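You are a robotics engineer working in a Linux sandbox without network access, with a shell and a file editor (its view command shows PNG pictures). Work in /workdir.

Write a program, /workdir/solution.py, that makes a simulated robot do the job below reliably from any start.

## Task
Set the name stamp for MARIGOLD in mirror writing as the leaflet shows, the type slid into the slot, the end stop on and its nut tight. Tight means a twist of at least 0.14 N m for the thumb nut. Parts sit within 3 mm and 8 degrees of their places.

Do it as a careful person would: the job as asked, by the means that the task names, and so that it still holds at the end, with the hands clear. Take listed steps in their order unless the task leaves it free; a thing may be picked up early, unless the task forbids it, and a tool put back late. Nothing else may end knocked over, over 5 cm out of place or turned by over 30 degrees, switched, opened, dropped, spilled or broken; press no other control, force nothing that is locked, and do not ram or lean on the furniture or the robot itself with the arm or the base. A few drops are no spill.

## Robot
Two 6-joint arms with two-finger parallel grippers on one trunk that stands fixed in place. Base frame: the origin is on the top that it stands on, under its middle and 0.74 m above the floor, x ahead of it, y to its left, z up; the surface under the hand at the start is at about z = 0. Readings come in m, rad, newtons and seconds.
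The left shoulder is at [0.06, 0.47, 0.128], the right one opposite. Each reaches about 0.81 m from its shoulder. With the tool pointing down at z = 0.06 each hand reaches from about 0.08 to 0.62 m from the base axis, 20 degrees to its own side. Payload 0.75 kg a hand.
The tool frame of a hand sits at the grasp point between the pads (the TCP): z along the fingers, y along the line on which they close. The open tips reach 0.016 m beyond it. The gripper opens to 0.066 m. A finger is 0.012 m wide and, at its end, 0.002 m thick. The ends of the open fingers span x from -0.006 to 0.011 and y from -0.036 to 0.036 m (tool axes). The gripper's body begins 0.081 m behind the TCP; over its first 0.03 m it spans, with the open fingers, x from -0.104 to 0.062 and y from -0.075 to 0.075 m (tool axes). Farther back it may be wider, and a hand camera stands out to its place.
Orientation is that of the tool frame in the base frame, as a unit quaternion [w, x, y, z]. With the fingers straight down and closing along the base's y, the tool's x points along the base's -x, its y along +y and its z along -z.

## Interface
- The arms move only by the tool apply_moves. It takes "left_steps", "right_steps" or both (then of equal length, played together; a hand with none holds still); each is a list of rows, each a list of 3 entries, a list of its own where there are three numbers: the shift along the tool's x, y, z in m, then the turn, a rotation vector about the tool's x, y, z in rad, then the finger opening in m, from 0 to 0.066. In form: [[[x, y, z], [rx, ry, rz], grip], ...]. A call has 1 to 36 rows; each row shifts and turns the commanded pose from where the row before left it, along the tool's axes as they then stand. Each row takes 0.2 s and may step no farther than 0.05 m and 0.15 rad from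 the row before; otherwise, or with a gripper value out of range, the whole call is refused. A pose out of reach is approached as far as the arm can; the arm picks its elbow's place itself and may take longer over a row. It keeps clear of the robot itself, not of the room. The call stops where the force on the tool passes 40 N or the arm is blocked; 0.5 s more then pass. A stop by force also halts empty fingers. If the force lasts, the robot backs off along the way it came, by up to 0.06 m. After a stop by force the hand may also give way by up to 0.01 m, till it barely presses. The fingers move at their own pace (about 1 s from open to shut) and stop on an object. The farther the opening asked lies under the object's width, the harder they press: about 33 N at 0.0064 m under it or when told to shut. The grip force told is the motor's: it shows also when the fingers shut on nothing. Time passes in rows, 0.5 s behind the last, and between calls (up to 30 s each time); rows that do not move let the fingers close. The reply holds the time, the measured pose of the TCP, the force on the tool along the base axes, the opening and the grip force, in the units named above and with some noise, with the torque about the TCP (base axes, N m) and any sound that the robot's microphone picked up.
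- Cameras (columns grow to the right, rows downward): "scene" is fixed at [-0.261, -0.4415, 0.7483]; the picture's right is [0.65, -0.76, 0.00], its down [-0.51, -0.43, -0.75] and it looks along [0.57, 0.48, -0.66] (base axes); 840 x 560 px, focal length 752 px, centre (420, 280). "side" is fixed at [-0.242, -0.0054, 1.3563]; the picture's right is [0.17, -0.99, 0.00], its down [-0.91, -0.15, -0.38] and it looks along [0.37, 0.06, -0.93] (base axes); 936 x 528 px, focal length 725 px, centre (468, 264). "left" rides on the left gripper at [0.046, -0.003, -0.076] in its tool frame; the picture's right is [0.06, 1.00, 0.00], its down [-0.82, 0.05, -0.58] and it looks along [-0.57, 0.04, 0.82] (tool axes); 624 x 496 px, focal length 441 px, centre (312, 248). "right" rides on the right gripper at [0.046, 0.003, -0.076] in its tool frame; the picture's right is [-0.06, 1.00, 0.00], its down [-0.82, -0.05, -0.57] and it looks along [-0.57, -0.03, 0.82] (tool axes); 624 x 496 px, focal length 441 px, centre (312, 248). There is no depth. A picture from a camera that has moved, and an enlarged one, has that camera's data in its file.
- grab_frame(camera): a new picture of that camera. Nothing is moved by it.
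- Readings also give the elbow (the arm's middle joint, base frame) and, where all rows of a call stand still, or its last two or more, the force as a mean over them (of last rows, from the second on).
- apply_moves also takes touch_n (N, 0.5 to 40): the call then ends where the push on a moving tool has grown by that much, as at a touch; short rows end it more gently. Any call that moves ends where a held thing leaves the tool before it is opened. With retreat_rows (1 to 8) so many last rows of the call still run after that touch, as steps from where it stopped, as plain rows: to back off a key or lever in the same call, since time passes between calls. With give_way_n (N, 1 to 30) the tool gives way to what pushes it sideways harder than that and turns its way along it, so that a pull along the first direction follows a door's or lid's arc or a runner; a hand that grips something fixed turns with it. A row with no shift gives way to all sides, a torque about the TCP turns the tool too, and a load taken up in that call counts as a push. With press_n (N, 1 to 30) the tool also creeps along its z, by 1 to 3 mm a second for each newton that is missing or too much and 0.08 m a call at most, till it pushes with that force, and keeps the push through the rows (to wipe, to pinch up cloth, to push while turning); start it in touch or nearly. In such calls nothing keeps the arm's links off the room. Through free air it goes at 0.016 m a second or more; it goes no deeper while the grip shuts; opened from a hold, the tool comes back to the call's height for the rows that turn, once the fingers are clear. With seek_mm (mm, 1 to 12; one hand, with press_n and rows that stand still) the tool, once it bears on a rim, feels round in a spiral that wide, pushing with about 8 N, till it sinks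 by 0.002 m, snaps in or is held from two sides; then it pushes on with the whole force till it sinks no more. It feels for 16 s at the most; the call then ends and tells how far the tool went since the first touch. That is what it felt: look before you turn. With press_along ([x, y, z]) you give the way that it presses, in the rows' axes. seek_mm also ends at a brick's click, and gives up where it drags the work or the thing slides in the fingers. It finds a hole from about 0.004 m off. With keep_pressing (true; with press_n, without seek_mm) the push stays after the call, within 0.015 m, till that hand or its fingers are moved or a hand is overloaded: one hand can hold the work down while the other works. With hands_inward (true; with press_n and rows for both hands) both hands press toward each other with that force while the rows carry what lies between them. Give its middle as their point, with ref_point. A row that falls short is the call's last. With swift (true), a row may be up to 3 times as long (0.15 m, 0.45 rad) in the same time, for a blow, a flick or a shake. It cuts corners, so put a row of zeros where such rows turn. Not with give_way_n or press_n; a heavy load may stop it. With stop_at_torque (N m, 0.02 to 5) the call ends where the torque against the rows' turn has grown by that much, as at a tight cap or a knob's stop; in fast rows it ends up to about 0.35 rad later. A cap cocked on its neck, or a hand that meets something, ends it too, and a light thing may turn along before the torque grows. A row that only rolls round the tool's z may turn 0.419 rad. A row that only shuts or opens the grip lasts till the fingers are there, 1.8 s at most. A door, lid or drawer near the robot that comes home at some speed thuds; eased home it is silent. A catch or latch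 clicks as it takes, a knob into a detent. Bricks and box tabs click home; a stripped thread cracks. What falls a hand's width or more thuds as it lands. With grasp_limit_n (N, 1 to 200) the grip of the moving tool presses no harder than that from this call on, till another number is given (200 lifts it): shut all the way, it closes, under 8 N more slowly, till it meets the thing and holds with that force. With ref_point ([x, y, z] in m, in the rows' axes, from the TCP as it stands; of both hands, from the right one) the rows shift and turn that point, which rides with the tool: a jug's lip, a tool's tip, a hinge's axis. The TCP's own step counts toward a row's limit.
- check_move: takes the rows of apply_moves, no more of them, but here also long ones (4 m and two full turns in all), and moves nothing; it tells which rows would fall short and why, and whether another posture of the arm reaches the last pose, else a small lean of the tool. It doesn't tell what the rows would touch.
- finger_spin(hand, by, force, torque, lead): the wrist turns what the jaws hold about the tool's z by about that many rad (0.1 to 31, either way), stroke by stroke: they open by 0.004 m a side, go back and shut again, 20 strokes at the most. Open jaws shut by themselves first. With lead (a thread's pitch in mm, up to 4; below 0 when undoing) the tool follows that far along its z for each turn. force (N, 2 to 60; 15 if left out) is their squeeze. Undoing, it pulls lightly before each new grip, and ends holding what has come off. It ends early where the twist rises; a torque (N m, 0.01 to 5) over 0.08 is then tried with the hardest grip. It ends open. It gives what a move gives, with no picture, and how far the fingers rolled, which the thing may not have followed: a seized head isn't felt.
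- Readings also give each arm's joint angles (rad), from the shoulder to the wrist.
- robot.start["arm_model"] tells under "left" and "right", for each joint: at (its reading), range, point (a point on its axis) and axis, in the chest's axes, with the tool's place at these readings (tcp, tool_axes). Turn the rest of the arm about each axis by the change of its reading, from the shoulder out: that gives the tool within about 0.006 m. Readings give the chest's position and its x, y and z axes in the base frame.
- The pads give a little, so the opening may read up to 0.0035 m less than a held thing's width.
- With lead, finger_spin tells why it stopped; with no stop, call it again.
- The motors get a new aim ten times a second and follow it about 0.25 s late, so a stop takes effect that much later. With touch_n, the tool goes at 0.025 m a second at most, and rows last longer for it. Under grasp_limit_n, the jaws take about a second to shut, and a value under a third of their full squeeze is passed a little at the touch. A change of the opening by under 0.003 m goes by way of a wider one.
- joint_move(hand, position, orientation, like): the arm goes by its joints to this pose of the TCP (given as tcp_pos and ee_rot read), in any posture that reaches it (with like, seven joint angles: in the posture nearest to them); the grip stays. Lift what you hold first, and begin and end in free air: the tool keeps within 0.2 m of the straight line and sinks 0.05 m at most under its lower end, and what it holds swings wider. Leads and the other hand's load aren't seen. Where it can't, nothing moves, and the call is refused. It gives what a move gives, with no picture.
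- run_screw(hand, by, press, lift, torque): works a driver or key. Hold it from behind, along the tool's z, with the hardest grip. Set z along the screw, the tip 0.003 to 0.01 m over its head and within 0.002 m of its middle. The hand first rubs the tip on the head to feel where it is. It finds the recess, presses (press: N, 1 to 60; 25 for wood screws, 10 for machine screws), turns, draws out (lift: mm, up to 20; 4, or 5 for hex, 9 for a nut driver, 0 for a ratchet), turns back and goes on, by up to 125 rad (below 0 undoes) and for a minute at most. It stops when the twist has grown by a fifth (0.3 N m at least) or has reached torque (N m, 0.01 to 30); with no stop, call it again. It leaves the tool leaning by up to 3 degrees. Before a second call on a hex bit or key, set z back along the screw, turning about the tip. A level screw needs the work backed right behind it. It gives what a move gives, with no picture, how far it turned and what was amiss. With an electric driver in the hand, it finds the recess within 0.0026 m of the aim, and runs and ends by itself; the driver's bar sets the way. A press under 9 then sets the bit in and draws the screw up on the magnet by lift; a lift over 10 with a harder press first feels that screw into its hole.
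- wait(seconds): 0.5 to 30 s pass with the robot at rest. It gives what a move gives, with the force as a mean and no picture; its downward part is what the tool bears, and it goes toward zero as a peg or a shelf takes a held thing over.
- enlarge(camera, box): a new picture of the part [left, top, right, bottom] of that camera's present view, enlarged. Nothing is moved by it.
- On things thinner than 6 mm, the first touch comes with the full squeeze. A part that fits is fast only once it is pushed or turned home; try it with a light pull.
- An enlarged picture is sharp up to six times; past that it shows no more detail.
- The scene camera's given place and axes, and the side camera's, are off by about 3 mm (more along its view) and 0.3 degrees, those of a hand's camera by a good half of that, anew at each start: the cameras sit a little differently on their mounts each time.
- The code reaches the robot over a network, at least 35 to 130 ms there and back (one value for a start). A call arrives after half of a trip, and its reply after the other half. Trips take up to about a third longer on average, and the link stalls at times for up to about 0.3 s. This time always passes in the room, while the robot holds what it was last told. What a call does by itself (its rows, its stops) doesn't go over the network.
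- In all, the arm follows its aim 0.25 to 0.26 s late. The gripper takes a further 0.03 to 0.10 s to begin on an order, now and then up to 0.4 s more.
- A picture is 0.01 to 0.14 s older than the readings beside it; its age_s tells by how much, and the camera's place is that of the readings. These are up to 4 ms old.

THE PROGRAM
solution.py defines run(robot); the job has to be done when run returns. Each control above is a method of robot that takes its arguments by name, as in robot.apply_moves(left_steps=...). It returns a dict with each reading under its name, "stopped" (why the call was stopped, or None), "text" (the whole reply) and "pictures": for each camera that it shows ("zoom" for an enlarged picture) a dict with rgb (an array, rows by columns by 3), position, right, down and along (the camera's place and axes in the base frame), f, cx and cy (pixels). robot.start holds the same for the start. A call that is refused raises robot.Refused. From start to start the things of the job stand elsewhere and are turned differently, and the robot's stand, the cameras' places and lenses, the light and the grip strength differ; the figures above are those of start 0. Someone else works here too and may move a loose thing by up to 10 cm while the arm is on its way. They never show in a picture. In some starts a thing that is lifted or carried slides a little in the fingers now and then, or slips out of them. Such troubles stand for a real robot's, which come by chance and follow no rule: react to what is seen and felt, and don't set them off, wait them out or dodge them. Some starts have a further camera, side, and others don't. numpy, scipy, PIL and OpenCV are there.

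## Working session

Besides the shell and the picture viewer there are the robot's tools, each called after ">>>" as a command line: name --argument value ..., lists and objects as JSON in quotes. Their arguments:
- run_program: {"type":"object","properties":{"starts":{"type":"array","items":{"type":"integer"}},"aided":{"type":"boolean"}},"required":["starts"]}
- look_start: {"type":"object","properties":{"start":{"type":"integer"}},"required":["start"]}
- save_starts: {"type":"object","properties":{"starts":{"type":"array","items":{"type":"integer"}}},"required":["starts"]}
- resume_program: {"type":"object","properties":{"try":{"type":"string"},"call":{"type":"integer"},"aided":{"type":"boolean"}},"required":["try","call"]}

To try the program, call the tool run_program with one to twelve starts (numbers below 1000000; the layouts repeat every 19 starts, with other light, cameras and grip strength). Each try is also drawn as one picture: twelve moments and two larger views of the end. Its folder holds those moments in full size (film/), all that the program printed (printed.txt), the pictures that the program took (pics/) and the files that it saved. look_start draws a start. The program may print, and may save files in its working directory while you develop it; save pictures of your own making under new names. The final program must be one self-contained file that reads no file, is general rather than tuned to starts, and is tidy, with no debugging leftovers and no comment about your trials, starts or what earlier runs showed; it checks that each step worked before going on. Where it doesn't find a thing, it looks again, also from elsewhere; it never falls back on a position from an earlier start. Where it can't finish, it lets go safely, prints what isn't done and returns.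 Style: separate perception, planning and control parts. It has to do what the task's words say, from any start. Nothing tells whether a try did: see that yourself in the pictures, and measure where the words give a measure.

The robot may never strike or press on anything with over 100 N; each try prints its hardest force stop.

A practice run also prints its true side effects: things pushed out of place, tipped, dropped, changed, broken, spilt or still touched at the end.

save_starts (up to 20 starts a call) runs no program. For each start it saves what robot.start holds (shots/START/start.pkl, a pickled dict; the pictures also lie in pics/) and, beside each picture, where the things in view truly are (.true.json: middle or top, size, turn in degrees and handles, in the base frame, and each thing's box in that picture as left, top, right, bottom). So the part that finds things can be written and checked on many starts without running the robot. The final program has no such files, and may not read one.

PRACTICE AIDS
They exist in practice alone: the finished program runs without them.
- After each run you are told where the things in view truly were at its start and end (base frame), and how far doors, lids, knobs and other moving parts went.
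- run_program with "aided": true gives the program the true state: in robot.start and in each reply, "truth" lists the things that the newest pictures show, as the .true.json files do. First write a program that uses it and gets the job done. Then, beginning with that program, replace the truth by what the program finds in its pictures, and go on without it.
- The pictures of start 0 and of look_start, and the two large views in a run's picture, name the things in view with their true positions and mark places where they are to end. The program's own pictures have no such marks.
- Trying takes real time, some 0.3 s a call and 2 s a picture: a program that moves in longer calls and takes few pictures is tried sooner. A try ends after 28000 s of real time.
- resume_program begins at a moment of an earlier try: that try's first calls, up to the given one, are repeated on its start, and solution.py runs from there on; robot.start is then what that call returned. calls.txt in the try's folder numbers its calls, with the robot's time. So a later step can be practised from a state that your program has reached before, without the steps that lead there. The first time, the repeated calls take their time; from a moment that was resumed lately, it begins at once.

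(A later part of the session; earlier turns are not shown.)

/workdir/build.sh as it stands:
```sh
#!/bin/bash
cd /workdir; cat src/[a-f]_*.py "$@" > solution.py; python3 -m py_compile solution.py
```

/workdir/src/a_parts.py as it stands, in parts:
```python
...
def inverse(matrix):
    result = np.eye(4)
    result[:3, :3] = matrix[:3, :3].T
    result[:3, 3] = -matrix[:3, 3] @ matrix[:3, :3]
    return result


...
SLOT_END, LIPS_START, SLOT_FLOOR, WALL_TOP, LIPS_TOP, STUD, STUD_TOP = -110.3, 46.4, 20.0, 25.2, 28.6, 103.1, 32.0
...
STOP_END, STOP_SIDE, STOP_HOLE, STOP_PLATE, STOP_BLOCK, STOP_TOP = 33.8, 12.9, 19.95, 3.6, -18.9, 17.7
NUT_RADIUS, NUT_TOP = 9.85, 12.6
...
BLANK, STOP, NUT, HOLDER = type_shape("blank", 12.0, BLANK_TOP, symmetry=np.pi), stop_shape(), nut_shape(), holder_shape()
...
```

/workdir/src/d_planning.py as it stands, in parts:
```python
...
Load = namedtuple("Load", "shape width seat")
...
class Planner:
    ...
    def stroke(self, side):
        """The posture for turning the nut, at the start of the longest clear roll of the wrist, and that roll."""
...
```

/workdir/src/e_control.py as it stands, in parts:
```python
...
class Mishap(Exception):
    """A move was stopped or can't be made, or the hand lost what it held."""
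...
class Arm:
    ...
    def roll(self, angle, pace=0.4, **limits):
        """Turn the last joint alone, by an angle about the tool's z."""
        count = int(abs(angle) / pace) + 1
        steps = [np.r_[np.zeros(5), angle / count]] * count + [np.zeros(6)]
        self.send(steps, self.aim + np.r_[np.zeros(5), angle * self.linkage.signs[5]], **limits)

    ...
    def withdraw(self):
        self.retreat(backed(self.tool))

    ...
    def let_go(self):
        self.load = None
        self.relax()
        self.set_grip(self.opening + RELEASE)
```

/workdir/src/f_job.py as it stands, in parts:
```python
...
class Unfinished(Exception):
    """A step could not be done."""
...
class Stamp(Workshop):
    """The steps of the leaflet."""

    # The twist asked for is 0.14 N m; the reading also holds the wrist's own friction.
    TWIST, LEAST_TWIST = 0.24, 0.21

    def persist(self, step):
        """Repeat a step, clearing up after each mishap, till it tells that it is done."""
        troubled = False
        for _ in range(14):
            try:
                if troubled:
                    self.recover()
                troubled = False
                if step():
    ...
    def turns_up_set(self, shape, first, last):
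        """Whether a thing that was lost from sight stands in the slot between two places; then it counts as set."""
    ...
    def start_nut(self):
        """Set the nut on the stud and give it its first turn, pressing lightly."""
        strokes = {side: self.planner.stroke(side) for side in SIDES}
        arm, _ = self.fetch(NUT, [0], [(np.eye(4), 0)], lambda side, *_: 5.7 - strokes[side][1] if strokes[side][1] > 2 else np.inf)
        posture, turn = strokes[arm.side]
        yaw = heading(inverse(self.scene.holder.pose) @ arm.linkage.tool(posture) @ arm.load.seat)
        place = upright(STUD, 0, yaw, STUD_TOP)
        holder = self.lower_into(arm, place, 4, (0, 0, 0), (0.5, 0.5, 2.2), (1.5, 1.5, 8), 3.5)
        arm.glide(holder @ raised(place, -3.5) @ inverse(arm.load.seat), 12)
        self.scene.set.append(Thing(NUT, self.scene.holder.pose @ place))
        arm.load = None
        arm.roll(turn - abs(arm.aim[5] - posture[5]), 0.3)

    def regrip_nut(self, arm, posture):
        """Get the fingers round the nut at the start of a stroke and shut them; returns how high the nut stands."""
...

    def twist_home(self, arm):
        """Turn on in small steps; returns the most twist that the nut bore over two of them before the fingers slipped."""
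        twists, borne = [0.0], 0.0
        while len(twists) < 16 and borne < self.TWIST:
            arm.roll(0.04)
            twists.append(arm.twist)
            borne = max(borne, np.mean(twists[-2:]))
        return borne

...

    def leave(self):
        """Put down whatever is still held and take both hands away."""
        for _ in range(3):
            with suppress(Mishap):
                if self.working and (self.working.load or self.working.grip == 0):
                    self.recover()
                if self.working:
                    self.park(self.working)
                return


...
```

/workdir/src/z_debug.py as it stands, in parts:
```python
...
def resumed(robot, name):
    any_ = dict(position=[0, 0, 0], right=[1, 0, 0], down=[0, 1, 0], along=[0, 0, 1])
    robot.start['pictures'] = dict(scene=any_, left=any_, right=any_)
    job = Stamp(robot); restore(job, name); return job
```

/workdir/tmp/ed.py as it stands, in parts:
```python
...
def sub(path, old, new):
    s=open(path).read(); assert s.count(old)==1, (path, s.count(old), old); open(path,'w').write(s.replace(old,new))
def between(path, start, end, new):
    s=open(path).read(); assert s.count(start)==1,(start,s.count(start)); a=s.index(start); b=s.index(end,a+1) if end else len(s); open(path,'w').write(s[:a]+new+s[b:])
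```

```bash
cd /workdir; awk -F'[][]' '$2>=125 && $2<=235' runs/024_start117/log.txt | grep -v "inspect" | cut -c1-200; sed -n 145,152p runs/024_start117/calls.txt | cut -c1-300
```

```text
[128]       take p039 letter D 0.88 1.00 [-0.7  0.2 -1. ] [-0.   0.1 -2.5]
[130]       grip p040 letter D 0.94 1.00 [ 0.6 -0.7 -0.5] [ 0.  -0.4  0.2]
[132]       grip p041 letter D 0.93 1.00 [-0.8  0.6 -0.1] [0.1 0.3 0.3]
[143]     lowered [ 0.6  0.2 -1.7] [-0.4  0.  -0.2]
[146]       note_last p046 letter D 0.94 0.98 [-0.2  0.3  0.9] [ 0.8  0.1 -0. ]
[149] STOPPED apply_moves stopped in row 6 (right hand): the force on the tool passed its limit at 43 N (the readings are from after the stop); the commanded pose is now the measured one
[150] MISHAP in send stopped in row 6 (right hand): the force on the tool passed its limit at 43 N (the readings are from after the stop); the commanded pose is now the measured one
[154]       note_last p047 letter D 0.90 1.00 [ 0.1  0.1 -2. ] [ 3.3 -2.8 -0.9]
[154]     slid right home -89.8 off [130.1   0.5  -0.4] [ 1.5  0.1 -1.6]
[159]       note_last p048 letter D 0.94 1.00 [-0.8  0.6 -0.4] [-0.3  1.4  0.5]
[161]       grip p049 letter D 0.92 1.00 [ 0.   0.5 -0.4] [-0.2 -0.7 -0. ]
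[163]       grip p050 letter D 0.93 1.00 [0.3 0.3 0.1] [-0.1 -0.1  0.2]
[171]       note_last p051 letter D 0.90 1.00 [-0.6 -2.   2.5] [-0.2  0.1  0.1]
[171]     slid left home -89.8 off [ 0.7 -0.2 -0.2] [ 0.3 -1.   0.2]
[171] STEP set_type2
[171]   take letter L at [237.1 145.1   0. ] 150 left tilt 10 x [ 1. -0.]  open 42 cost 1.8 goal [0. 0.]
[174]       take p052 letter L 0.89 1.00 [ 0.9  0.  -0.6] [-0.  -0.1 -0. ]
[176]       grip p053 letter L 0.87 1.00 [ 0.2 -0.2  0.1] [ 0.1 -0.1 -0.1]
[178]       grip p054 letter L 0.86 1.00 [-0.1  0.8 -0.1] [ 0.1 -0.1  0.1]
[188]     lowered [ 0.5  0.2 -0.5] [ 0.2 -0.2  0.4]
[191]       note_last p059 letter L 0.93 0.98 [-0.1 -0.1  0.6] [ 0.4  0.1 -0.1]
[199]       note_last p060 letter L 0.91 1.00 [ 0.  -0.1 -0.2] [0.7 0.9 0.1]
[199]     slid left home -74.1 off [ 0.4 -0.5  1.1] [-0.9  0.   0.1]
[199] STEP set_type3
[199]   take letter O at [ 260.9 -168.5   -0. ] 15 right tilt 10 x [ 1. -0.]  open 42 cost 0.2 goal [0. 0.]
[204]       take p061 letter O 0.88 1.00 [-0.1  0.7 -1. ] [ 0.1 -0.1 -0.4]
[206]       grip p062 letter O 0.88 1.00 [-0.3 -0.4 -0.1] [ 0.2 -0.  -0.3]
[208]       grip p063 letter O 0.88 1.00 [-0.3 -0.1  0.2] [-0.   0.1 -0.1]
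[219]     lowered [-0.8  0.4 -0.5] [0.2 0.1 0.2]
[222]       note_last p068 letter O 0.91 0.98 [-0.3  0.2  0. ] [ 0.4  0.6 -0.2]
[225] STOPPED apply_moves stopped in row 6 (right hand): the force on the tool passed its limit at 40 N (the readings are from after the stop); the commanded pose is now the measured one
[226] MISHAP in send stopped in row 6 (right hand): the force on the tool passed its limit at 40 N (the readings are from after the stop); the commanded pose is now the measured one
[230]       note_last p069 letter O 0.92 1.00 [ 0.4  0.6 -1.2] [ 4.3 -1.3 -1.3]
[230]     slid right home -57.5 off [95.8  0.2 -0.1] [  0.7  -0.2 178.2]
[235]       note_last p070 letter O 0.93 1.00 [0.5 0.8 0.2] [-0.3 -0.4  1.1]
145 237.8 s apply_moves
146 237.9 s grab_frame
147 239.2 s apply_moves
148 243.1 s apply_moves
149 244.8 s apply_moves
150 245.6 s joint_move
151 246.3 s joint_move
152 247.3 s apply_moves
```

```bash
cd /workdir; cat src/x11.py; cat src/x7.py; cat tmp/ed.py; grep STEP runs/024_start117/log.txt; ls runs/024_start117 | grep -v '^p[0-9]'
```

```text
def run(robot):
    link = Link(robot); S = min(SIDES, key=lambda s: link.readings[s + '_opening']); L = Linkage(S)
    state = dict(aim=link.angles(S)[5] * L.signs[5], grip=0)
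    def go(d, n=1, look=True):
        r = link.call('apply_moves', **{S + '_steps': [[[0, 0, 0], [0, 0, d], state['grip']]] * n + [[[0, 0, 0], [0, 0, 0], state['grip']]] * 2})
        state['aim'] += d * n
        tool = L.tool(link.angles(S)); tw = -tool[:3, 2] @ r[S + '_moment']
        t = link.call('grab_frame', camera=S).get('truth', [])
        got = {x['name']: x for x in t if x['name'] in ('thumb nut', 'end stop', 'type holder')}
        if 'told' not in state: state['told'] = 1; log(got)
        a = link.angles(S)[5] * L.signs[5]
        log(f"d {d * n:.2f} at {a:.3f} lag {1000 * (state['aim'] - a):.0f} twist {tw:.2f} op {1000 * r[S + '_opening']:.1f} F", np.array(r[S + '_wrist_force']), {k: [v.get(f) for f in v if 'turn' in f or 'yaw' in f] for k, v in got.items()}, r['stopped'] or '')
    go(0)
    for i in range(30): go(.04)
    for i in range(22): go(-.04)
# forced drops (development only)
_lower = Stamp.lower_into
DROPPED = set()
def lower_into(self, arm, place, hover, *a, **k):
    if 'rng' not in DBG: DBG['rng'] = np.random.default_rng(int(abs(self.calibration.first[-3]) * 1000 + abs(self.calibration.values[0]) * 1e7))
    rng, key = DBG['rng'], len(self.scene.set)
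    if key not in DROPPED:
        DROPPED.add(key)
        if rng.random() < (0.35 if key < 10 else 0.9):
            goal = self.scene.holder.pose @ raised(place, hover + 20) @ inverse(arm.load.seat)
            way = self.planner.route(arm.side, arm.angles, self.calibration.readings(arm.side, goal), arm.opening, arm.load)
            way = np.vstack([np.linspace(x, y, 20)[1:] for x, y in chain([arm.angles] + way)])
            tools = np.array([arm.linkage.tool(x)[:3, 3] for x in way]); s = np.r_[0, np.cumsum(distance(tools[1:], tools[:-1]))]
            cut = max(1, np.searchsorted(s, s[-1] * rng.uniform(0.2, 1.0)))
            arm.follow(way[:cut], 110)
            load, arm.load = arm.load, None
            log('  FORCED DROP', load.shape.name, (arm.tool @ load.seat)[:3, 3], 'holder frame', (inverse(self.scene.holder.pose) @ arm.tool @ load.seat)[:3, 3])
            tip = arm.tool @ pose(FINGERTIP)
            lean = pose(tip[:3, 3] + (0, 0, 6), rng.normal(0, 9 * DEG, 3) * (1, 1, 0)) @ pose(-tip[:3, 3]) @ arm.tool
            if arm.reaches(self.calibration.readings(arm.side, lean)): arm.glide(lean)
            arm.set_grip(arm.opening + 5); arm.rise(15); arm.set_grip(0); arm.load = load
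            raise Mishap('forced drop')
    return _lower(self, arm, place, hover, *a, **k)
Stamp.lower_into = lower_into
A,B,C,D,E,F,Z=['/workdir/src/%s.py'%n for n in ('a_parts','b_perception','c_model','d_planning','e_control','f_job','z_debug')]
def sub(path, old, new):
    s=open(path).read(); assert s.count(old)==1, (path, s.count(old), old); open(path,'w').write(s.replace(old,new))
def between(path, start, end, new):
    s=open(path).read(); assert s.count(start)==1,(start,s.count(start)); a=s.index(start); b=s.index(end,a+1) if end else len(s); open(path,'w').write(s[:a]+new+s[b:])
[0] STEP g
[93] STEP set_type0
[123] STEP set_type1
[171] STEP set_type2
[199] STEP set_type3
[247] STEP set_type4
[278] STEP set_type5
[307] STEP set_type6
[336] STEP set_type7
[364] STEP set_type8
[411] STEP set_type9
[466] STEP put_stop
[495] STEP tighten_nut
at_g.pkl
at_put_stop.pkl
at_set_type0.pkl
at_set_type1.pkl
at_set_type2.pkl
at_set_type3.pkl
at_set_type4.pkl
at_set_type5.pkl
at_set_type6.pkl
at_set_type7.pkl
at_set_type8.pkl
at_set_type9.pkl
at_tighten_nut.pkl
calls.txt
end.pkl
film
film.png
lags.pkl
log.txt
pics
printed.txt
solution.py
state.pkl
```

```bash
cd /workdir; cat src/a_parts.py src/c_model.py
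```

```text
"""Set the name stamp for MARIGOLD: slide the type into the holder, put on the end stop, tighten the nut.

The file has five parts: geometry and the shapes of the things, perception, the arm model,
planning, and control with the job itself. Lengths are in millimetres and angles in radians;
a pose is a 4 x 4 matrix in the base frame.
"""
from collections import namedtuple
from contextlib import suppress
from copy import copy
from functools import cached_property, partial
from itertools import product

import cv2
import numpy as np
from scipy import ndimage
from scipy.spatial.transform import Rotation

# ======================================================================================
# Geometry and shapes
# ======================================================================================

DEG = np.pi / 180


def pose(position=(0, 0, 0), turn=(0, 0, 0)):
    matrix = np.eye(4)
    matrix[:3, :3] = cv2.Rodrigues(np.array(turn, float))[0]
    matrix[:3, 3] = position
    return matrix


def about_x(angle):
    return pose(turn=(angle, 0, 0))


def about_y(angle):
    return pose(turn=(0, angle, 0))


def about_z(angle):
    return pose(turn=(0, 0, angle))


def upright(x, y, yaw, z=0.0):
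    return pose((x, y, z), (0, 0, yaw))


def inverse(matrix):
    result = np.eye(4)
    result[:3, :3] = matrix[:3, :3].T
    result[:3, 3] = -matrix[:3, 3] @ matrix[:3, :3]
    return result


def transform(matrix, points):
    return np.asarray(points, float) @ matrix[:3, :3].T + matrix[:3, 3]


def difference(a, b):
    """The shift and the rotation vector, in base axes, that take pose b to pose a."""
    return np.r_[a[:3, 3] - b[:3, 3], Rotation.from_matrix(a[:3, :3] @ b[:3, :3].T).as_rotvec()]


def displaced(matrix, step):
    """The pose shifted by step[:3] and turned about its own origin by step[3:], in base axes."""
    result = pose(matrix[:3, 3] + step[:3], step[3:])
    result[:3, :3] = result[:3, :3] @ matrix[:3, :3]
    return result


def raised(matrix, height):
    return pose((0, 0, height)) @ matrix


def heading(matrix):
    return np.arctan2(matrix[1, 0], matrix[0, 0])


def wrapped(angle, period=2 * np.pi):
    return (angle + period / 2) % period - period / 2


def distance(a, b):
    return np.linalg.norm(np.subtract(a, b), axis=-1)


def chain(points):
    return list(zip(points, points[1:]))


def loop(points):
    return chain(list(points) + [points[0]])


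def rectangle(x0, x1, y0, y1, z):
    return loop([(x0, y0, z), (x1, y0, z), (x1, y1, z), (x0, y1, z)])


def ring(radius_x, radius_y, count=20):
    return [(radius_x * np.cos(a), radius_y * np.sin(a)) for a in np.arange(count) * 2 * np.pi / count]


def circle(x, z, radius, count=20):
    return loop([(x + a, b, z) for a, b in ring(radius, radius, count)])


class Shape:
    """A rigid thing: the boxes that it fills, the edges that a camera sees, and the turns in which it can lie."""

    def __init__(self, name, boxes, edges, spacing=1.0, symmetry=2 * np.pi, fallen=()):
        self.name, self.spacing, self.symmetry, self.rests = name, spacing, symmetry, [np.eye(4), *fallen]
        self.boxes = np.array([(np.minimum(a, b), np.maximum(a, b)) for a, b in boxes], float)
        self.low, self.high = self.boxes[:, 0].min(0), self.boxes[:, 1].max(0)
        self.middle, self.size = (self.low + self.high) / 2, self.high - self.low
        self.corners = np.array([corner for box in self.boxes for corner in product(*box.T)])
        points, tangents = [], []
        for start, end in np.array(edges, float):
            length = distance(start, end)
            count = max(1, int(length / spacing))
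            points.append(start + np.outer((np.arange(count) + 0.5) / count, end - start))
            tangents.append(np.tile((end - start) / length, (count, 1)))
        self.points, self.tangents = np.vstack(points), np.vstack(tangents)

    def grounded(self, turn):
        """Its pose when, turned so, it touches the table with its middle over the origin."""
        place = turn @ pose(-self.middle)
        return raised(place, -transform(place, self.corners)[:, 2].min())

    def hides(self, points, eye, margin=-0.3):
        """Which points lie behind the shape as seen from the eye (all in its own frame)."""
        rays = eye - points
        rays[np.abs(rays) < 1e-9] = 1e-9
        a = (self.boxes[:, None, 0] - margin - points) / rays
        b = (self.boxes[:, None, 1] + margin - points) / rays
        near, far = np.minimum(a, b).max(2), np.maximum(a, b).min(2)
        return ((near < far) & (far > 0) & (near < 1)).any(0)

    def gap(self, points):
        """Signed distance of points (in its own frame) from the shape."""
        out = np.maximum(self.boxes[:, None, 0] - points, points - self.boxes[:, None, 1])
        return (np.linalg.norm(np.maximum(out, 0), axis=2) + np.minimum(out.max(2), 0)).min(0)


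# A piece of type stands on its origin; x runs along the slot and y toward the top of its letter.
FOOT, FOOT_TOP, BODY, LETTER_FACE, LETTER_TOP, BLANK_TOP = 13.0, 5.2, 8.83, 24.1, 26.0, 21.0
# The mat hides so much of what stands on it.
MAT = 1.0
# Width of each piece and the outline of its mirrored letter.
LETTERS = {
    "A": (18.0, [[(-1, 7.3), (-7.1, -7.3), (-4.3, -7.3), (-2.5, -3.3), (2.5, -3.3), (4.3, -7.3), (7.1, -7.3), (1, 7.3)],
                 [(0, 2.7), (1.3, -0.7), (-1.3, -0.7)]]),
    "D": (17.0, [[(6.6, 7.3), (0.8, 7.3), (-1.8, 7), (-4, 5.8), (-5.6, 4), (-6.6, 1), (-6.6, -1), (-5.6, -4), (-4, -5.8),
                  (-1.8, -7), (0.8, -7.3), (6.6, -7.3)],
                 [(3.7, 4.6), (0.7, 4.6), (-1.9, 3.8), (-3.6, 1.3), (-3.6, -1.3), (-1.9, -3.8), (0.7, -4.6), (3.7, -4.6)]]),
    "E": (15.2, [[(-5.2, 7.3), (-5.2, 4.6), (2, 4.6), (2, 1.3), (-5, 1.3), (-5, -1.3), (2, -1.3), (2, -4.6), (-5.6, -4.6),
                  (-5.6, -7.3), (5.7, -7.3), (5.7, 7.3)]]),
    "G": (17.3, [[(-6.3, 6), (-6.3, 3.1), (-2.9, 4.4), (0.6, 4.3), (3, 2.6), (3.9, -0.2), (3.5, -2.1), (1.9, -3.9),
                  (-1.4, -4.7), (-3.7, -4.3), (-3.7, -2.4), (-1.2, -2.4), (-1.2, 0.3), (-6.7, 0.3), (-6.7, -6.1), (-2.6, -7.3),
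                  (1.3, -7.1), (3.6, -6.1), (5.5, -4.4), (6.8, -1.4), (6.8, 1), (5.6, 4), (3.8, 5.8), (1.5, 6.9), (-2, 7.2)]]),
    "I": (11.0, [[(-1.5, 7.3), (-1.5, -7.3), (1.5, -7.3), (1.5, 7.3)]]),
    "L": (14.3, [[(5.3, 7.3), (2, 7.3), (2, -4.6), (-5.3, -4.6), (-5.3, -7.3), (5.3, -7.3)]]),
    "M": (21.0, [[(8.6, 7.3), (5.4, 7.3), (0, 2), (-5.4, 7.3), (-8.6, 7.3), (-8.6, -7.3), (-5, -7.3), (-5, 2.3), (0, -2.4),
                  (5, 2.3), (5, -7.3), (8.6, -7.3)]]),
    "N": (18.6, [[(7.4, 7.3), (4.9, 7.3), (-4.4, -2.4), (-4.4, 7.3), (-7.4, 7.3), (-7.4, -7.3), (-4.9, -7.3), (4.4, 2.4),
                  (4.4, -7.3), (7.4, -7.3)]]),
    "O": (19.1, [ring(7.7, 7.4), ring(4.7, 4.6)]),
    "R": (15.8, [[(6.1, 7.3), (0.5, 7.2), (-2, 5.7), (-2.8, 4.4), (-2.9, 2.1), (-1.1, -0.5), (-6, -7.3), (-2.6, -7.3),
                  (0.2, -3.2), (2.4, -1.4), (3.2, -1.4), (3.2, -7.3), (6.1, -7.3)],
                 [(0.7, 4.5), (3.2, 4.6), (3.2, 1.2), (1.2, 1.3), (0, 2.2), (0, 3.4)]]),
}

# The holder lies on its origin; x runs along the slot toward the open end.
SLOT_END, LIPS_START, SLOT_FLOOR, WALL_TOP, LIPS_TOP, STUD, STUD_TOP = -110.3, 46.4, 20.0, 25.2, 28.6, 103.1, 32.0
# The end stop lies on its origin; x runs from its block to its hole.
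STOP_END, STOP_SIDE, STOP_HOLE, STOP_PLATE, STOP_BLOCK, STOP_TOP = 33.8, 12.9, 19.95, 3.6, -18.9, 17.7
NUT_RADIUS, NUT_TOP = 9.85, 12.6


def type_shape(name, width, top, outlines=(), symmetry=2 * np.pi):
    w = width / 2 - 0.15
    edges = rectangle(-w, w, -BODY, BODY, top) + rectangle(-w, w, -FOOT, FOOT, 0)
    for side in (1, -1):
        edges += rectangle(-w, w, side * BODY, side * FOOT, FOOT_TOP)
        for x in (w, -w):
            edges += [((x, side * BODY, FOOT_TOP), (x, side * BODY, top)), ((x, side * FOOT, 0), (x, side * FOOT, FOOT_TOP))]
    for outline in outlines:
        edges += loop([(1.03 * x, 1.03 * y, LETTER_TOP) for x, y in outline])
    boxes = [((-w, -FOOT, 0), (w, FOOT, FOOT_TOP)), ((-w, -BODY, 0), (w, BODY, top))]
    flank = np.pi / 2 + np.arctan2(FOOT - BODY, top - FOOT_TOP)
    fallen = about_y(np.pi / 2), about_y(-np.pi / 2), about_x(flank), about_x(-flank), about_x(np.pi)
    shape = Shape(name, boxes, edges, symmetry=symmetry, fallen=fallen)
    shape.width = width
    return shape


def stop_shape():
    edges = rectangle(-STOP_END, STOP_BLOCK, -STOP_SIDE, STOP_SIDE, STOP_TOP) + circle(STOP_HOLE, STOP_PLATE, 3.5, 16)
    edges += [((x, -y, z), (x, y, z)) for x, y, z in ((-STOP_END, STOP_SIDE, 0), (STOP_BLOCK, STOP_SIDE, STOP_PLATE),
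                                                    (STOP_END, 10, 0), (STOP_END, 10, STOP_PLATE))]
    for y in (STOP_SIDE, -STOP_SIDE):
        edges += chain([(STOP_END - 3, y, 0), (-STOP_END, y, 0), (-STOP_END, y, STOP_TOP)])
        edges += chain([(STOP_END - 3, y, STOP_PLATE), (STOP_BLOCK, y, STOP_PLATE), (STOP_BLOCK, y, STOP_TOP)])
    boxes = [((-STOP_END, -STOP_SIDE, 0), (x, STOP_SIDE, z)) for x, z in ((STOP_END, STOP_PLATE), (STOP_BLOCK, STOP_TOP))]
    back = np.pi - np.arctan2(STOP_TOP - STOP_PLATE, STOP_END - STOP_BLOCK)
    return Shape("end stop", boxes, edges, 1.5, fallen=(about_x(np.pi / 2), about_x(-np.pi / 2), about_y(-np.pi / 2), about_y(back)))


def nut_shape():
    boxes = [((-x, -y, 0), (x, y, NUT_TOP)) for x, y in ((9.4, 2.6), (8.4, 4.9), (6.9, 6.9), (4.9, 8.4), (2.6, 9.4))]
    edges = circle(0, NUT_TOP, NUT_RADIUS, 48) + circle(0, 0, NUT_RADIUS - 0.3, 40)
    return Shape("thumb nut", boxes, edges, symmetry=DEG, fallen=(about_y(np.pi / 2), about_y(np.pi)))


def holder_shape():
    length, width, wood, steel_x, steel_y, trough, lip = 134.9, 39.9, 17.7, 118.0, 22.0, 13.5, 9.5
    edges = rectangle(-length, length, -width, width, wood) + rectangle(-length, length, -width, width, 0)
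    edges += circle(STUD, STUD_TOP - 0.3, 2.05, 12)
    edges += [((x, -y, z), (x, y, z)) for x, y, z in ((steel_x, trough, SLOT_FLOOR), (-steel_x, steel_y, LIPS_TOP),
                                                    (SLOT_END, steel_y, LIPS_TOP), (SLOT_END, lip, SLOT_FLOOR))]
    boxes = [((-length, -width, 0), (length, width, wood)), ((-steel_x, -steel_y, 0), (steel_x, steel_y, SLOT_FLOOR)),
             ((-steel_x, -steel_y, 0), (SLOT_END, steel_y, LIPS_TOP)), ((-156.5, -11.5, 0), (156.5, 11.5, 3.3)),
             ((STUD - 2.2, -2.2, 0), (STUD + 2.2, 2.2, STUD_TOP - 0.3))]
    for s in (1, -1):
        edges += rectangle(LIPS_START, steel_x, s * steel_y, s * (trough + 1.5), WALL_TOP)
        edges += [((LIPS_START, s * trough, z), (steel_x, s * trough, z)) for z in (WALL_TOP - 1.5, SLOT_FLOOR)]
        edges += chain([(x, s * y, LIPS_TOP) for x, y in ((-steel_x, steel_y), (LIPS_START, steel_y), (LIPS_START, lip + 3.4),
                                                        (LIPS_START - 4.9, lip), (SLOT_END, lip))])
        edges += chain([(s * length, 11.5, 3.3), (s * 156.5, 11.5, 3.3), (s * 156.5, -11.5, 3.3), (s * length, -11.5, 3.3)])
        edges += [((s * length, y, wood), (s * 119, y, wood)) for y in (22.45, -22.45)]
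        boxes += [((-steel_x, s * trough, 0), (steel_x, s * steel_y, WALL_TOP - 1.5)),
                  ((-steel_x, s * (trough + 1.5), 0), (steel_x, s * steel_y, WALL_TOP)),
                  ((-steel_x, s * lip, WALL_TOP), (LIPS_START - 4.9, s * steel_y, LIPS_TOP)),
                  ((-steel_x, s * (lip + 3.4), WALL_TOP), (LIPS_START, s * steel_y, LIPS_TOP))]
    return Shape("holder", boxes, edges, 2.0)


TYPE = {letter: type_shape("letter " + letter, width, LETTER_FACE, outlines, np.pi if letter in "INO" else 2 * np.pi)
        for letter, (width, outlines) in LETTERS.items()}
BLANK, STOP, NUT, HOLDER = type_shape("blank", 12.0, BLANK_TOP, symmetry=np.pi), stop_shape(), nut_shape(), holder_shape()
# From the closed end on, as the leaflet shows it: the name runs backward between two blanks.
ROW = [BLANK] + [TYPE[letter] for letter in reversed("MARIGOLD")] + [BLANK]


# ======================================================================================
# The arm model and its calibration
# ======================================================================================

SIDES = ("left", "right")
UPPER_ARM, FOREARM, HAND = (59.55, 0.0, 300.0), 300.0, 199.7
FINGERTIP = np.array([3.0, 0.0, 15.5])
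POINTING_DOWN = np.diag([-1.0, 1.0, -1.0, 1.0])


class Linkage:
    """The kinematics of one arm, in the angles that its joints read."""

    def __init__(self, side):
        self.shoulder = np.array([60.0, 470.0 if side == "left" else -470.0, 128.0])
        self.signs = np.array([-1, 1, 1, -1, 1, -1]) if side == "left" else np.ones(6)

    def frames(self, angles):
        """The tool's pose, and a point on and the direction of each joint's axis."""
        a = angles * self.signs
        base = pose(self.shoulder, (0, 0, a[0]))
        elbow = base @ about_y(a[1]) @ pose(UPPER_ARM, (0, a[2], 0))
        wrist = elbow @ pose((0, 0, FOREARM), (0, 0, a[3]))
        tool = wrist @ about_y(a[4]) @ pose((0, 0, HAND), (0, 0, a[5]))
        points = np.array([frame[:3, 3] for frame in (base, base, elbow, wrist, wrist, wrist)])
        axes = np.array([base[:3, 2], base[:3, 1], base[:3, 1], elbow[:3, 2], wrist[:3, 1], tool[:3, 2]])
        return tool, points, axes * self.signs[:, None]

    def tool(self, angles):
        return self.frames(angles)[0]

    def jacobian(self, angles, point):
        """How a point that rides with the tool shifts, and how the tool turns, with each joint."""
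        _, points, axes = self.frames(angles)
        return np.vstack([np.cross(axes, point - points).T, axes.T])

    def weight(self, angles):
        """About how hard gravity twists each joint (N m)."""
        tool, points, axes = self.frames(angles)
        masses = ((8, (points[1] + points[2]) / 2, 1), (7, (points[2] + points[3]) / 2, 3), (9, points[3] + 80 * tool[:3, 2], 5))
        return sum((np.arange(6) <= last) * (axes * np.cross(centre - points, (0, 0, -newtons))).sum(1)
                   for newtons, centre, last in masses) / 1000

    def solve(self, tool):
        """The joint angles for a pose, elbow up; beyond its reach the arm is stretched toward it."""
        reach = tool[:3, 3] - HAND * tool[:3, 2] - self.shoulder
        upper, slant = np.hypot(UPPER_ARM[0], UPPER_ARM[2]), np.arctan2(UPPER_ARM[0], UPPER_ARM[2])
        bend = np.arccos(np.clip((reach @ reach - upper ** 2 - FOREARM ** 2) / (2 * upper * FOREARM), -1, 1))
        base = np.arctan2(reach[1], reach[0])
        shoulder = (np.arctan2(np.hypot(reach[0], reach[1]), reach[2]) - slant
                    - np.arctan2(FOREARM * np.sin(bend), upper + FOREARM * np.cos(bend)))
        rest = about_y(-shoulder - bend - slant) @ about_z(-base) @ tool
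        wrist = np.arctan2(rest[1, 2], rest[0, 2]), np.arccos(np.clip(rest[2, 2], -1, 1)), np.arctan2(rest[2, 1], -rest[2, 0])
        return np.array([base, shoulder, bend + slant, *wrist]) * self.signs

    def margin(self, angles):
        """How far the joints are from their stops, from a stretched arm and from a straight wrist."""
        _, shoulder, elbow, forearm, wrist, roll = angles * self.signs
        return min(1.2 - shoulder, shoulder + 0.4, elbow - 0.42, 3.0 - elbow, 2.2 - abs(forearm),
                   wrist - 0.25, 2.17 - wrist, 3.02 - abs(roll))


class Calibration:
    """What the readings miss: each joint's offset and give, and each camera's seat, fitted to views of the holder."""

    SPREAD = np.r_[0.012, 0.03, 0.03, 0.04, 0.04, 0.04, 1e-4, 0.002, 0.002, 0.015, 0.005, 1e-4, [1.5] * 3, [0.003] * 3]
    HOLDER_SPREAD = np.array([15, 15, 4 * DEG])

    def __init__(self, linkages, mounts, holder):
        self.linkages, self.mounts, self.views = linkages, mounts, []
        self.start_from(holder)

    def start_from(self, holder):
        self.first = np.r_[np.zeros(2 * len(self.SPREAD)), holder[:2, 3], heading(holder)]
        self.values = self.first.copy()

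    @property
    def holder(self):
        return upright(*self.values[-3:])

    def span(self, side):
        return np.arange(len(self.SPREAD)) + SIDES.index(side) * len(self.SPREAD)

    def bias(self, side, angles):
        values = self.values[self.span(side)]
        return values[:6] + values[6:12] * self.linkages[side].weight(angles)

    def tool(self, side, angles):
        """Where the tool truly is at these readings."""
        return self.linkages[side].tool(angles + self.bias(side, angles))

    def mount(self, side):
        return displaced(self.mounts[side], self.values[self.span(side)][12:])

    def readings(self, side, tool):
        """What the joints read when the tool truly has this pose."""
        angles = self.linkages[side].solve(tool)
        return angles - self.bias(side, angles)

    def add(self, side, angles, camera, fit):
        """Take in one more view of the holder and fit everything anew."""
        lever = np.eye(6)
        lever[:3, 3:] = np.cross(np.eye(3), fit.pose[:3, 3] - camera[:3, 3]).T
        covariance = 3 * np.linalg.inv(fit.information + 1e-3 * np.eye(6)) + lever @ np.diag([0.2 ** 2] * 3 + [0.0012 ** 2] * 3) @ lever.T
        weight = self.linkages[side].weight(angles)
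        self.views.append((side, angles, weight, inverse(camera) @ fit.pose, np.linalg.inv(covariance)))
        for iteration in range(3):
            self.improve(tolerant=iteration > 0)

    def improve(self, tolerant):
        prior = 1 / np.square(np.r_[self.SPREAD, self.SPREAD, self.HOLDER_SPREAD])
        normal, gradient = np.diag(prior), prior * (self.first - self.values)
        for side, angles, weight, seen, information in self.views:
            span, linkage = self.span(side), self.linkages[side]
            angles = angles + self.values[span[:6]] + self.values[span[6:12]] * weight
            tool = linkage.tool(angles)
            camera = tool @ self.mount(side)
            holder = camera @ seen
            joints = linkage.jacobian(angles, holder[:3, 3])
            jacobian = np.zeros((6, len(self.values)))
            jacobian[:, span[:12]] = np.hstack([joints, joints * weight])
            jacobian[:3, span[12:15]] = jacobian[3:, span[15:]] = tool[:3, :3]
            jacobian[:3, span[15:]] = np.cross(tool[:3, :3].T, holder[:3, 3] - camera[:3, 3]).T
            jacobian[(0, 1, 5), (-3, -2, -1)] = -1
            error = difference(self.holder, holder)
            if tolerant:
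                information = information / (1 + error @ information @ error / 20)
            normal += jacobian.T @ information @ jacobian
            gradient += jacobian.T @ information @ error
        self.values += np.linalg.solve(normal, gradient)


def finger_corners(opening):
    """For each finger the corners of its blade and of its root, in tool axes."""
    blade = [(x, y, 15.5) for x in (-2, 8.5) for y in (0, 2)] + [(x, y, -45) for x in (-21, 25.5) for y in (4.5, 22)]
    root = [(x, y, z) for x in (-21, 24) for y in (4.5, 22) for z in (-43, -60)]
    return [(np.array(part) + (0, opening / 2, 0)) * (1, side, 1) for side in (1, -1) for part in (blade, root)]


def hand_spheres(opening):
    """Spheres (x, y, z, radius) that fill the hand, in tool axes."""
    finger = [(0, 1, 13.5, 2.5), (6, 1, 13.5, 2.5), (-1.5, 2, 7, 3.5), (7.5, 2, 7, 3.5), (-3, 3.5, -1, 4.5), (9, 3.5, -1, 4.5),
              (-5, 6, -12, 6), (3, 6, -12, 6), (11, 6, -12, 6), (-8, 9, -27, 8), (13, 9, -27, 8),
              (-11, 13, -46, 12), (15, 13, -46, 12), (-11, 13, -68, 13), (15, 13, -68, 13)]
    spheres = [(x, side * (y + opening / 2), z, radius) for x, y, z, radius in finger for side in (1, -1)]
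    spheres += [(x, y, -102, 24) for x in (-12, 12) for y in (-54, -20, 20, 54)]
    spheres += [(51, 0, -83, 14), (-48, 0, -112, 22), (-84, 0, -115, 28), (0, 0, -140, 32), (0, 0, -172, 32), (0, 0, -200, 36)]
    return np.array(spheres, float)
```

```bash
cd /workdir/tmp; cat > e7.py <<'EOF'
from ed import *
sub(F, '''    # The twist asked for is 0.14 N m; the reading also holds the wrist's own friction.
    TWIST, LEAST_TWIST = 0.24, 0.21

''', '''    # Readings of the twist (N m), which also hold the wrist's own friction: one that shows the nut to be tight,
    # one that does so where a weak grip reaches it three times, and one that shows the nut to bear on the end stop.
    TIGHT, JUST_TIGHT, SEATED = 0.24, 0.195, 0.13

    def __init__(self, robot):
        super().__init__(robot)
        self.seated, self.twists = False, []

''')
sub(F, '''        arm.load = None
        arm.roll(turn - abs(arm.aim[5] - posture[5]), 0.3)
''', '''        arm.load, self.seated, self.twists = None, False, []
        arm.roll(turn - abs(arm.aim[5] - posture[5]), 0.3)
''')
between(F, '    def twist_home(self, arm):', '    def leave(self):', '''    def run_down(self, arm, angle):
        """Turn the nut by an angle, or till it resists."""
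        try:
            arm.roll(angle, 0.3, stop_at_torque=0.12)
        except Mishap:
            self.seated = True
            if arm.opening < NUT_RADIUS:
                raise

    def twist_home(self, arm):
        """Turn on in small steps, noting the most twist that the nut bears over two of them before the fingers slip."""
        readings = [0.0]
        self.twists.append(0.0)
        while len(readings) < 16 and self.twists[-1] < self.TIGHT:
            arm.roll(0.04)
            readings.append(arm.twist)
            self.twists[-1] = max(self.twists[-1], np.mean(readings[-2:]))
        self.seated = self.twists[-1] > self.SEATED

    @property
    def tight(self):
        return any(twist >= self.TIGHT for twist in self.twists) or sum(twist >= self.JUST_TIGHT for twist in self.twists) >= 3

    def tighten_nut(self):
        """Run the nut down, stroke by stroke, and twist it tight."""
        if self.scene.set[-1].shape is not NUT and not self.turns_up_set(NUT, STUD - 3, STUD + 3):
            self.start_nut()
        arm = max(self.arms.values(), key=lambda arm: self.planner.stroke(arm.side)[1] + 3 * (arm is self.working and arm.grip == 0))
        posture, turn = self.planner.stroke(arm.side)
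        for rolled in np.arange(turn, 110, turn):
            height = self.regrip_nut(arm, posture)
            if rolled > 38 and height > STUD_TOP - 2.5:
                seat = inverse(arm.tool) @ self.scene.set.pop().pose
                arm.load = Load(NUT, 2 * NUT_RADIUS, seat)
                raise Mishap("the nut doesn't take the thread")
            if self.seated:
                self.twist_home(arm)
            if self.tight:
                break
            if not self.seated:
                self.run_down(arm, turn - abs(arm.aim[5] - posture[5]))
        arm.let_go()
        arm.withdraw()
        if not self.tight:
            raise Unfinished("the nut doesn't get tight")
        if height > SLOT_FLOOR + STOP_PLATE + 3.5:
            raise Unfinished("the nut jams above the end stop")
        return True

''')
EOF
python3 e7.py; cd ..; cat src/x10.py | head -30; ls src; grep -n "resumed" src/x*.py | head
```

```text
def run(robot):
    L = Linkage('left'); link = Link(robot)
    def show(r): log(r['stopped'], '|', r['text'].replace('\n', ' / ')[:1200], '| keys', [k for k in r if not k.startswith(('left', 'right'))])
    log(link.angles('left'))
    show(link.call('apply_moves', left_steps=[[[0, 0, -0.01], [0, 0, 0], .03]] * 6))
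    show(link.call('apply_moves', left_steps=[[[0, 0, -0.02], [0, 0, 0], .03]] * 6))
    arm = Arm.__new__(Arm); arm.link, arm.side, arm.linkage, arm.stiction, arm.load, arm.grip = link, 'left', L, Stiction(L), None, 30
    try: arm.swing(arm.slack_aim); show(DBG['last'])
    except Mishap as e: log('refused', e); return
    log(arm.angles.round(3).tolist(), arm.aim.round(3).tolist())
    arm.follow([L.solve(pose((200, 100, 200)) @ pointing(-2, 0))], 100); show(DBG['last'])
    log(arm.angles.round(3).tolist(), arm.aim.round(3).tolist())
    # drift of the commanded pose over long moves
    rng = np.random.default_rng(0); home = L.solve(pose((250, 250, 200)) @ pointing(-2, 0))
    for trial in range(3):
        for k in range(8):
            arm.follow([home + rng.uniform(-1, 1, 6) * (0.4, 0.1, 0.2, 0.3, 0.2, 1.0)], 170)
        arm.follow([home + .1], 170); arm.follow([home], 170); before = arm.aim - arm.angles
        arm.swing(home + .1); arm.follow([home], 170)
        log('lag drifted', (1000 * before).round(), 'synced', (1000 * (arm.aim - arm.angles)).round())
a_parts.py
b_perception.py
c_model.py
d_planning.py
e_control.py
f_job.py
x0.py
x1.py
x10.py
x11.py
x2.py
x3.py
x4.py
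x5.py
x6.py
x7.py
x8.py
x9.py
z_debug.py
src/x4.py:2:    job = resumed(robot, '/workdir/runs/009_start6/end.pkl'); DBG['verbose'] = True
src/x5.py:2:    job = resumed(robot, '/workdir/runs/012_start6/onstud.pkl'); DBG['verbose'] = True
src/x9.py:15:    job = resumed(robot, '/workdir/runs/020_start108/at_put_stop.pkl'); DBG['verbose'] = True
```

```bash
cd /workdir; cat src/d_planning.py
```

```text
# ======================================================================================
# Planning
# ======================================================================================

Grasp = namedtuple("Grasp", "hold width crosswise cost")
Pick = namedtuple("Pick", "thing side grasp opening goal cost")
Load = namedtuple("Load", "shape width seat")
APPROACH, LIFT, RELEASE = 45.0, 42.0, 11.0
ENTRY, UNDER_LIPS, OVERSHOOT = 72.0, 28.0, 6.0


def pointing(yaw, tilt):
    """The tool pointing down, its camera away from the yaw direction, then leant toward its camera by tilt."""
    return about_z(yaw) @ POINTING_DOWN @ about_y(tilt)


def in_slot(along, height=0.0):
    return pose((along, 0, SLOT_FLOOR + height))


def backed(tool, length=APPROACH):
    return tool @ pose((0, 0, -length))


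def grasps(shape, tilts):
    """Ways to hold a shape, with the tool's pose given in the shape's frame; a ledge limits the tilt on some sides."""
    tip, lengthwise, crosswise = FINGERTIP, [about_z(0), about_z(np.pi)], [about_z(np.pi / 2), about_z(-np.pi / 2)]
    top_to_bottom = [about_x(np.pi / 2), about_x(-np.pi / 2)]
    if shape is NUT:
        sides, tip = [([about_z(yaw * DEG) for yaw in range(0, 360, 20)], 2 * NUT_RADIUS, shape.middle, 180)], (0, 0, tip[2] - 2)
    elif shape is STOP:
        sides = [(lengthwise, 2 * STOP_SIDE, (-26, 0, 9.5), 180), (crosswise, STOP_BLOCK + STOP_END, (-26.5, 0, 9.5), 60),
                 (top_to_bottom, STOP_TOP, (-26, 0, STOP_TOP / 2), 180)]
    else:
        height = BLANK_TOP if shape is BLANK else LETTER_TOP - 0.5
        sides = [(lengthwise, 2 * BODY, (shift, 0, 12.5), 65) for shift in (0, 2.5, -2.5)]
        sides += [(crosswise, shape.width, (0, 0, 12.5), 180), (top_to_bottom, height, (0, 0, height / 2), 180)]
    return [Grasp(pose(point) @ turn @ pointing(0, tilt * DEG) @ pose(np.negative(tip)), width, turns is crosswise,
                  0.2 * (0 < abs(point[0]) < 5))
            for turns, width, point, limit in sides for turn in turns for tilt in tilts if abs(tilt) <= limit]


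def overhang(shape, hold):
    """How far the fingers stand out over a piece's front face (-x), below the top of its neighbour."""
    blade = transform(hold, finger_corners(0)[0][::2])
    fronts = [np.interp(LETTER_FACE, edge[:, 2], edge[:, 0]) for edge in (blade[::2], blade[1::2])]
    return -min(*fronts, *blade[:2, 0]) - shape.width / 2


class Planner:
    """Chooses grasps, views and routes that the arms reach and that touch nothing."""

    def __init__(self, scene, calibration):
        self.scene, self.calibration = scene, calibration

    def posture(self, side, tool, margin=0.0):
        """The joint readings for a tool pose, or None where the arm can't take it."""
        angles = self.calibration.readings(side, tool)
        return angles if self.calibration.linkages[side].margin(angles) >= margin else None

    def clearance(self, side, angles, opening, load=None, ignore=()):
        """The least room between the arm, with what it holds, and everything round it."""
        linkage = self.calibration.linkages[side]
        tool, joints, _ = linkage.frames(angles + self.calibration.bias(side, angles))
        spheres = hand_spheres(opening)
        points = [transform(tool, spheres[:, :3]), np.linspace(joints[3], joints[2], 6)[1:]]
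        radii = [spheres[:, 3], np.full(5, 36)]
        if load:
            points.append(transform(tool @ load.seat, load.shape.corners))
            radii.append(np.zeros(len(load.shape.corners)))
        points, radii = np.vstack(points), np.concatenate(radii)
        x, y, z = points.T
        leaflet = np.min([self.scene.backdrop_at(y + shift * (radii + 10)) for shift in (-1, 0, 1)], axis=0)
        gaps = [np.where(radii > 5, z, z + 10), leaflet + self.scene.LEAFLET_LEAN * z - x, np.hypot(x, y) - Scene.TRUNK]
        gaps += [np.maximum(np.hypot(x - stand_x, y - stand_y) - radius, z - 1.2 * radius) for stand_x, stand_y, radius in Scene.STANDS]
        least = (np.min(gaps, axis=0) - radii).min()
        low = z - radii < 75
        if low.any():
            points, radii = points[low], radii[low]
            for thing in self.scene.fixed + self.scene.loose:
                if thing not in ignore and distance(thing.middle, tool[:3, 3]) < 200 + thing.shape.size[0] / 2:
                    least = min(least, (thing.gap(points) - radii).min())
        return least

    def room(self, side, tools, opening, ignore=(), margin=0.04):
        """The least clearance over some tool poses; none at all where one is out of reach."""
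        postures = [self.posture(side, tool, margin) for tool in tools]
        if any(angles is None for angles in postures) or np.ptp(postures, axis=0).max() > 2:
            return -np.inf
        return min(self.clearance(side, angles, opening, ignore=ignore) for angles in postures)

    def route(self, side, start, goal, opening, load=None):
        """Postures to pass on the way from one posture to another: as low a way as is clear."""
        linkage = self.calibration.linkages[side]
        needed = min(16, *(self.clearance(side, angles, opening, load) - 1 for angles in (start, goal)))
        ends = [linkage.tool(angles) for angles in (start, goal)]
        best, most = [goal], -np.inf
        for detour, height in product((False, True), (0, 20, 45, 80, 130)):
            level = min(end[2, 3] for end in ends) + height
            stops = [linkage.solve(raised(end, max(0, level - end[2, 3]))) for end in ends]
            if detour:
                middle = linkage.solve(pose((250, 0.45 * linkage.shoulder[1], level + 30)) @ pointing(0, 0))
                stops.insert(1, np.r_[middle[:5], (start[5] + goal[5]) / 2])
            stops = [start] + [stop for stop in stops if linkage.margin(stop) > -0.05] + [goal]
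            least = np.inf
            for a, b in chain(stops):
                steps = int(distance(linkage.tool(a)[:3, 3], linkage.tool(b)[:3, 3]) / 15 + np.abs(a - b).max() / 0.15) + 1
                for angles in np.linspace(a, b, steps + 1)[1:]:
                    least = min(least, self.clearance(side, angles, opening, load))
                    if least < min(most, needed):
                        break
            if least >= needed:
                return stops[1:]
            if least > most:
                best, most = stops[1:], least
        return best

    def view(self, side, now, target, reach, yaw=None, tilt=10 * DEG, row=-0.3):
        """A posture from which the hand's camera sees a target, reach away, above the fingertips in its picture."""
        sight = transform(self.calibration.mount(side), reach * np.array([0, np.sin(row), np.cos(row)]))
        options = []
        for turn, lean in product(np.arange(0, 360, 15) * DEG, np.arange(-30, 46, 7.5) * DEG):
            angles = self.posture(side, pose(target) @ pointing(turn, lean) @ pose(-sight), 0.05)
            if angles is not None:
                away = 0.15 * np.abs(angles - now).max() if yaw is None else abs(wrapped(turn - yaw))
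                options.append((away + abs(lean - tilt), angles))
        options.sort(key=lambda option: option[0])
        return next((angles for _, angles in options if self.clearance(side, angles, 66) > 22), None)

    # ---- what it costs to take a thing with a grasp, and to set it at a goal with it

    def stretch(self, side, tool):
        """The cost of working at a pose with the elbow nearly straight, where the arm is hard to steer."""
        return 5 * max(0, 1.0 - self.calibration.readings(side, tool)[2])

    def taking(self, side, thing, grasp):
        """How awkward it is to take a thing so, and the opening to come with."""
        tool = thing.pose @ grasp.hold
        if tool[2, 2] > -0.5 or transform(tool, np.vstack(finger_corners(grasp.width + 11)))[:, 2].min() < 2.5:
            return np.inf, None
        way = [tool, backed(tool, APPROACH / 2), backed(tool), raised(tool, LIFT)]
        ignore = self.scene.fixed if thing in self.scene.set else [thing]
        for spare, needed, cost in ((24, 8, 0), (17, 5.5, 0.9), (11, 3.5, 1.6), (8, 0.5, 4), (6, -3, 12)):
            room = self.room(side, way, grasp.width + spare, ignore)
            if room > needed:
                cost += max(0, 12 - room) / 6 + (np.arccos(-tool[2, 2]) / (25 * DEG)) ** 2 + 0.5 * self.stretch(side, tool)
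                return cost, grasp.width + spare
            if room < -12:
                break
        return np.inf, None

    def slide_end(self, side, hold, start, end):
        """How far toward the end the arm can slide a piece that it holds so."""
        reached = start
        for along in np.linspace(start, end, 8):
            tool = self.scene.holder.pose @ in_slot(along) @ hold
            if self.room(side, [tool, backed(tool)], 2 * BODY + RELEASE, self.scene.fixed) < 5:
                break
            reached = along
        return reached

    def sliding(self, side, grasp, goal, shape, start, home):
        hold = goal @ grasp.hold
        reached = start if grasp.crosswise else self.slide_end(side, hold, start, home - OVERSHOOT)
        if reached > home - 1:
            return 2.0 if reached < min(start - 20, UNDER_LIPS) else np.inf
        return 0.4 * max(0, overhang(shape, hold)) if self.scene.set else 0.0

    def lowering(self, side, grasp, place, ignore=()):
        tool = place @ grasp.hold
        if tool[2, 2] > -0.5:
            return np.inf
        room = self.room(side, [tool, backed(tool), raised(tool, LIFT)], grasp.width + RELEASE, ignore)
        if room < 3:
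            return np.inf
        return max(0, 12 - room) / 6 + 0.3 * (np.arccos(-tool[2, 2]) / (25 * DEG)) ** 2 + self.stretch(side, tool)

    def entering(self, side, grasp, goal, shape, home):
        cost = self.lowering(side, grasp, self.scene.holder.pose @ in_slot(ENTRY) @ goal, self.scene.fixed)
        return cost + self.sliding(side, grasp, goal, shape, ENTRY, home) if np.isfinite(cost) else cost

    def free_spots(self, shape, ignore=()):
        """Places on the mat between the arms that have room round them, the best first."""
        spots = plane_grid((110, -200), (300, 201), 20, 0).reshape(-1, 3)
        room = np.min([thing.gap(spots) for thing in self.scene.fixed + self.scene.loose if thing not in ignore], axis=0)
        merit = np.minimum(room - shape.size[0] / 2, 45) - 0.1 * distance(spots, (190, 0, 0))
        chosen = []
        for spot in spots[np.argsort(-merit)]:
            if len(chosen) < 4 and all(distance(spot, other) > 60 for other in chosen):
                chosen.append(spot)
        return chosen

    def ferry_goals(self, shape, ignore=(), fallen=False):
        """Poses on the mat with their costs; what has fallen over may be let go leaning, or on its side for a start."""
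        turns = [(np.eye(4), 0.0)]
        if fallen:
            leans = [(np.eye(4), 0.0)] + [(lean(sign * 12 * DEG), 1.5) for lean in (about_x, about_y) for sign in (1, -1)]
            turns = [(rest @ lean, 12 * round(1 - rest[2, 2]) + cost) for rest in shape.rests for lean, cost in leans]
        places = [(shape.grounded(turn), cost) for turn, cost in turns]
        yaw = heading(self.scene.holder.pose)
        goals = [(upright(*spot[:2], yaw + turn) @ place, cost + 0.3 * rank) for rank, spot in enumerate(self.free_spots(shape, ignore))
                 for turn in np.arange(-150, 181, 30) * DEG for place, cost in places]
        return [(place, cost + self.misfit(shape, place)) for place, cost in goals]

    def misfit(self, shape, place):
        """How badly a thing on the mat is turned: standing, it should face along the slot; lying, point at a shoulder."""
        if abs(place[2, 2]) > 0.7:
            return 0.5 * abs(wrapped(heading(place) - heading(self.scene.holder.pose), max(shape.symmetry, np.pi)))
        ways = [linkage.shoulder - place[:3, 3] for linkage in self.calibration.linkages.values()]
        return 4 * min(abs(wrapped(np.arctan2(way[1], way[0]) - np.arctan2(place[1, 2], place[0, 2]))) for way in ways)

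    def stroke(self, side):
        """The posture for turning the nut, at the start of the longest clear roll of the wrist, and that roll."""
        tool = self.scene.holder.pose @ in_slot(STUD, STOP_PLATE) @ grasps(NUT, [0])[0].hold
        angles, sign = self.calibration.readings(side, tool), self.calibration.linkages[side].signs[5]
        rolls = np.linspace(-2.85, 2.85, 39)
        postures = np.c_[np.tile(angles[:5], (len(rolls), 1)), sign * rolls]
        clear = [self.calibration.linkages[side].margin(posture) > 0.1
                 and self.clearance(side, posture, 30, ignore=self.scene.fixed) > 8 for posture in postures]
        labels, count = ndimage.label(clear)
        if not count:
            return None, 0.0
        longest = np.nonzero(labels == 1 + np.bincount(labels)[1:].argmax())[0]
        return postures[longest[0]], np.ptp(rolls[longest])

    def best_pick(self, things, tilts, goals, setting, avoid=()):
        """The cheapest way to take one of the things and to set it at one of the goals (pose, cost), or None."""
        options = []
        for thing, side in product(things, SIDES):
            for grasp in grasps(thing.shape, tilts):
                cost, opening = self.taking(side, thing, grasp)
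                cost += grasp.cost + 2 * sum(side == other.side and np.allclose(grasp.hold, other.grasp.hold, atol=0.2) for other in avoid)
                options += [Pick(thing, side, grasp, opening, goal, cost + extra) for goal, extra in goals if opening]
        best = None
        for pick in sorted(options, key=lambda option: option.cost):
            if best and pick.cost >= best.cost:
                break
            cost = pick.cost + setting(pick.side, pick.grasp, pick.goal)
            if cost < (best.cost if best else np.inf):
                best = pick._replace(cost=cost)
        return best
```

```bash
cd /workdir; cp runs/024_start117/at_tighten_nut.pkl tmp/s117_nut.pkl; cat > src/x12.py <<'EOF'
def run(robot):
    job = resumed(robot, '/workdir/tmp/s117_nut.pkl')
    try: job.persist(job.tighten_nut); print('tight', job.twists)
    except Unfinished as e: print('unfinished', e, job.twists)
    job.leave()
EOF
./build.sh src/z_debug.py src/x12.py; sed -n 493,497p runs/024_start117/calls.txt
```

```text
493 811.7 s apply_moves
494 813.9 s apply_moves
495 814.0 s grab_frame
496 817.3 s joint_move
497 821.4 s apply_moves
```

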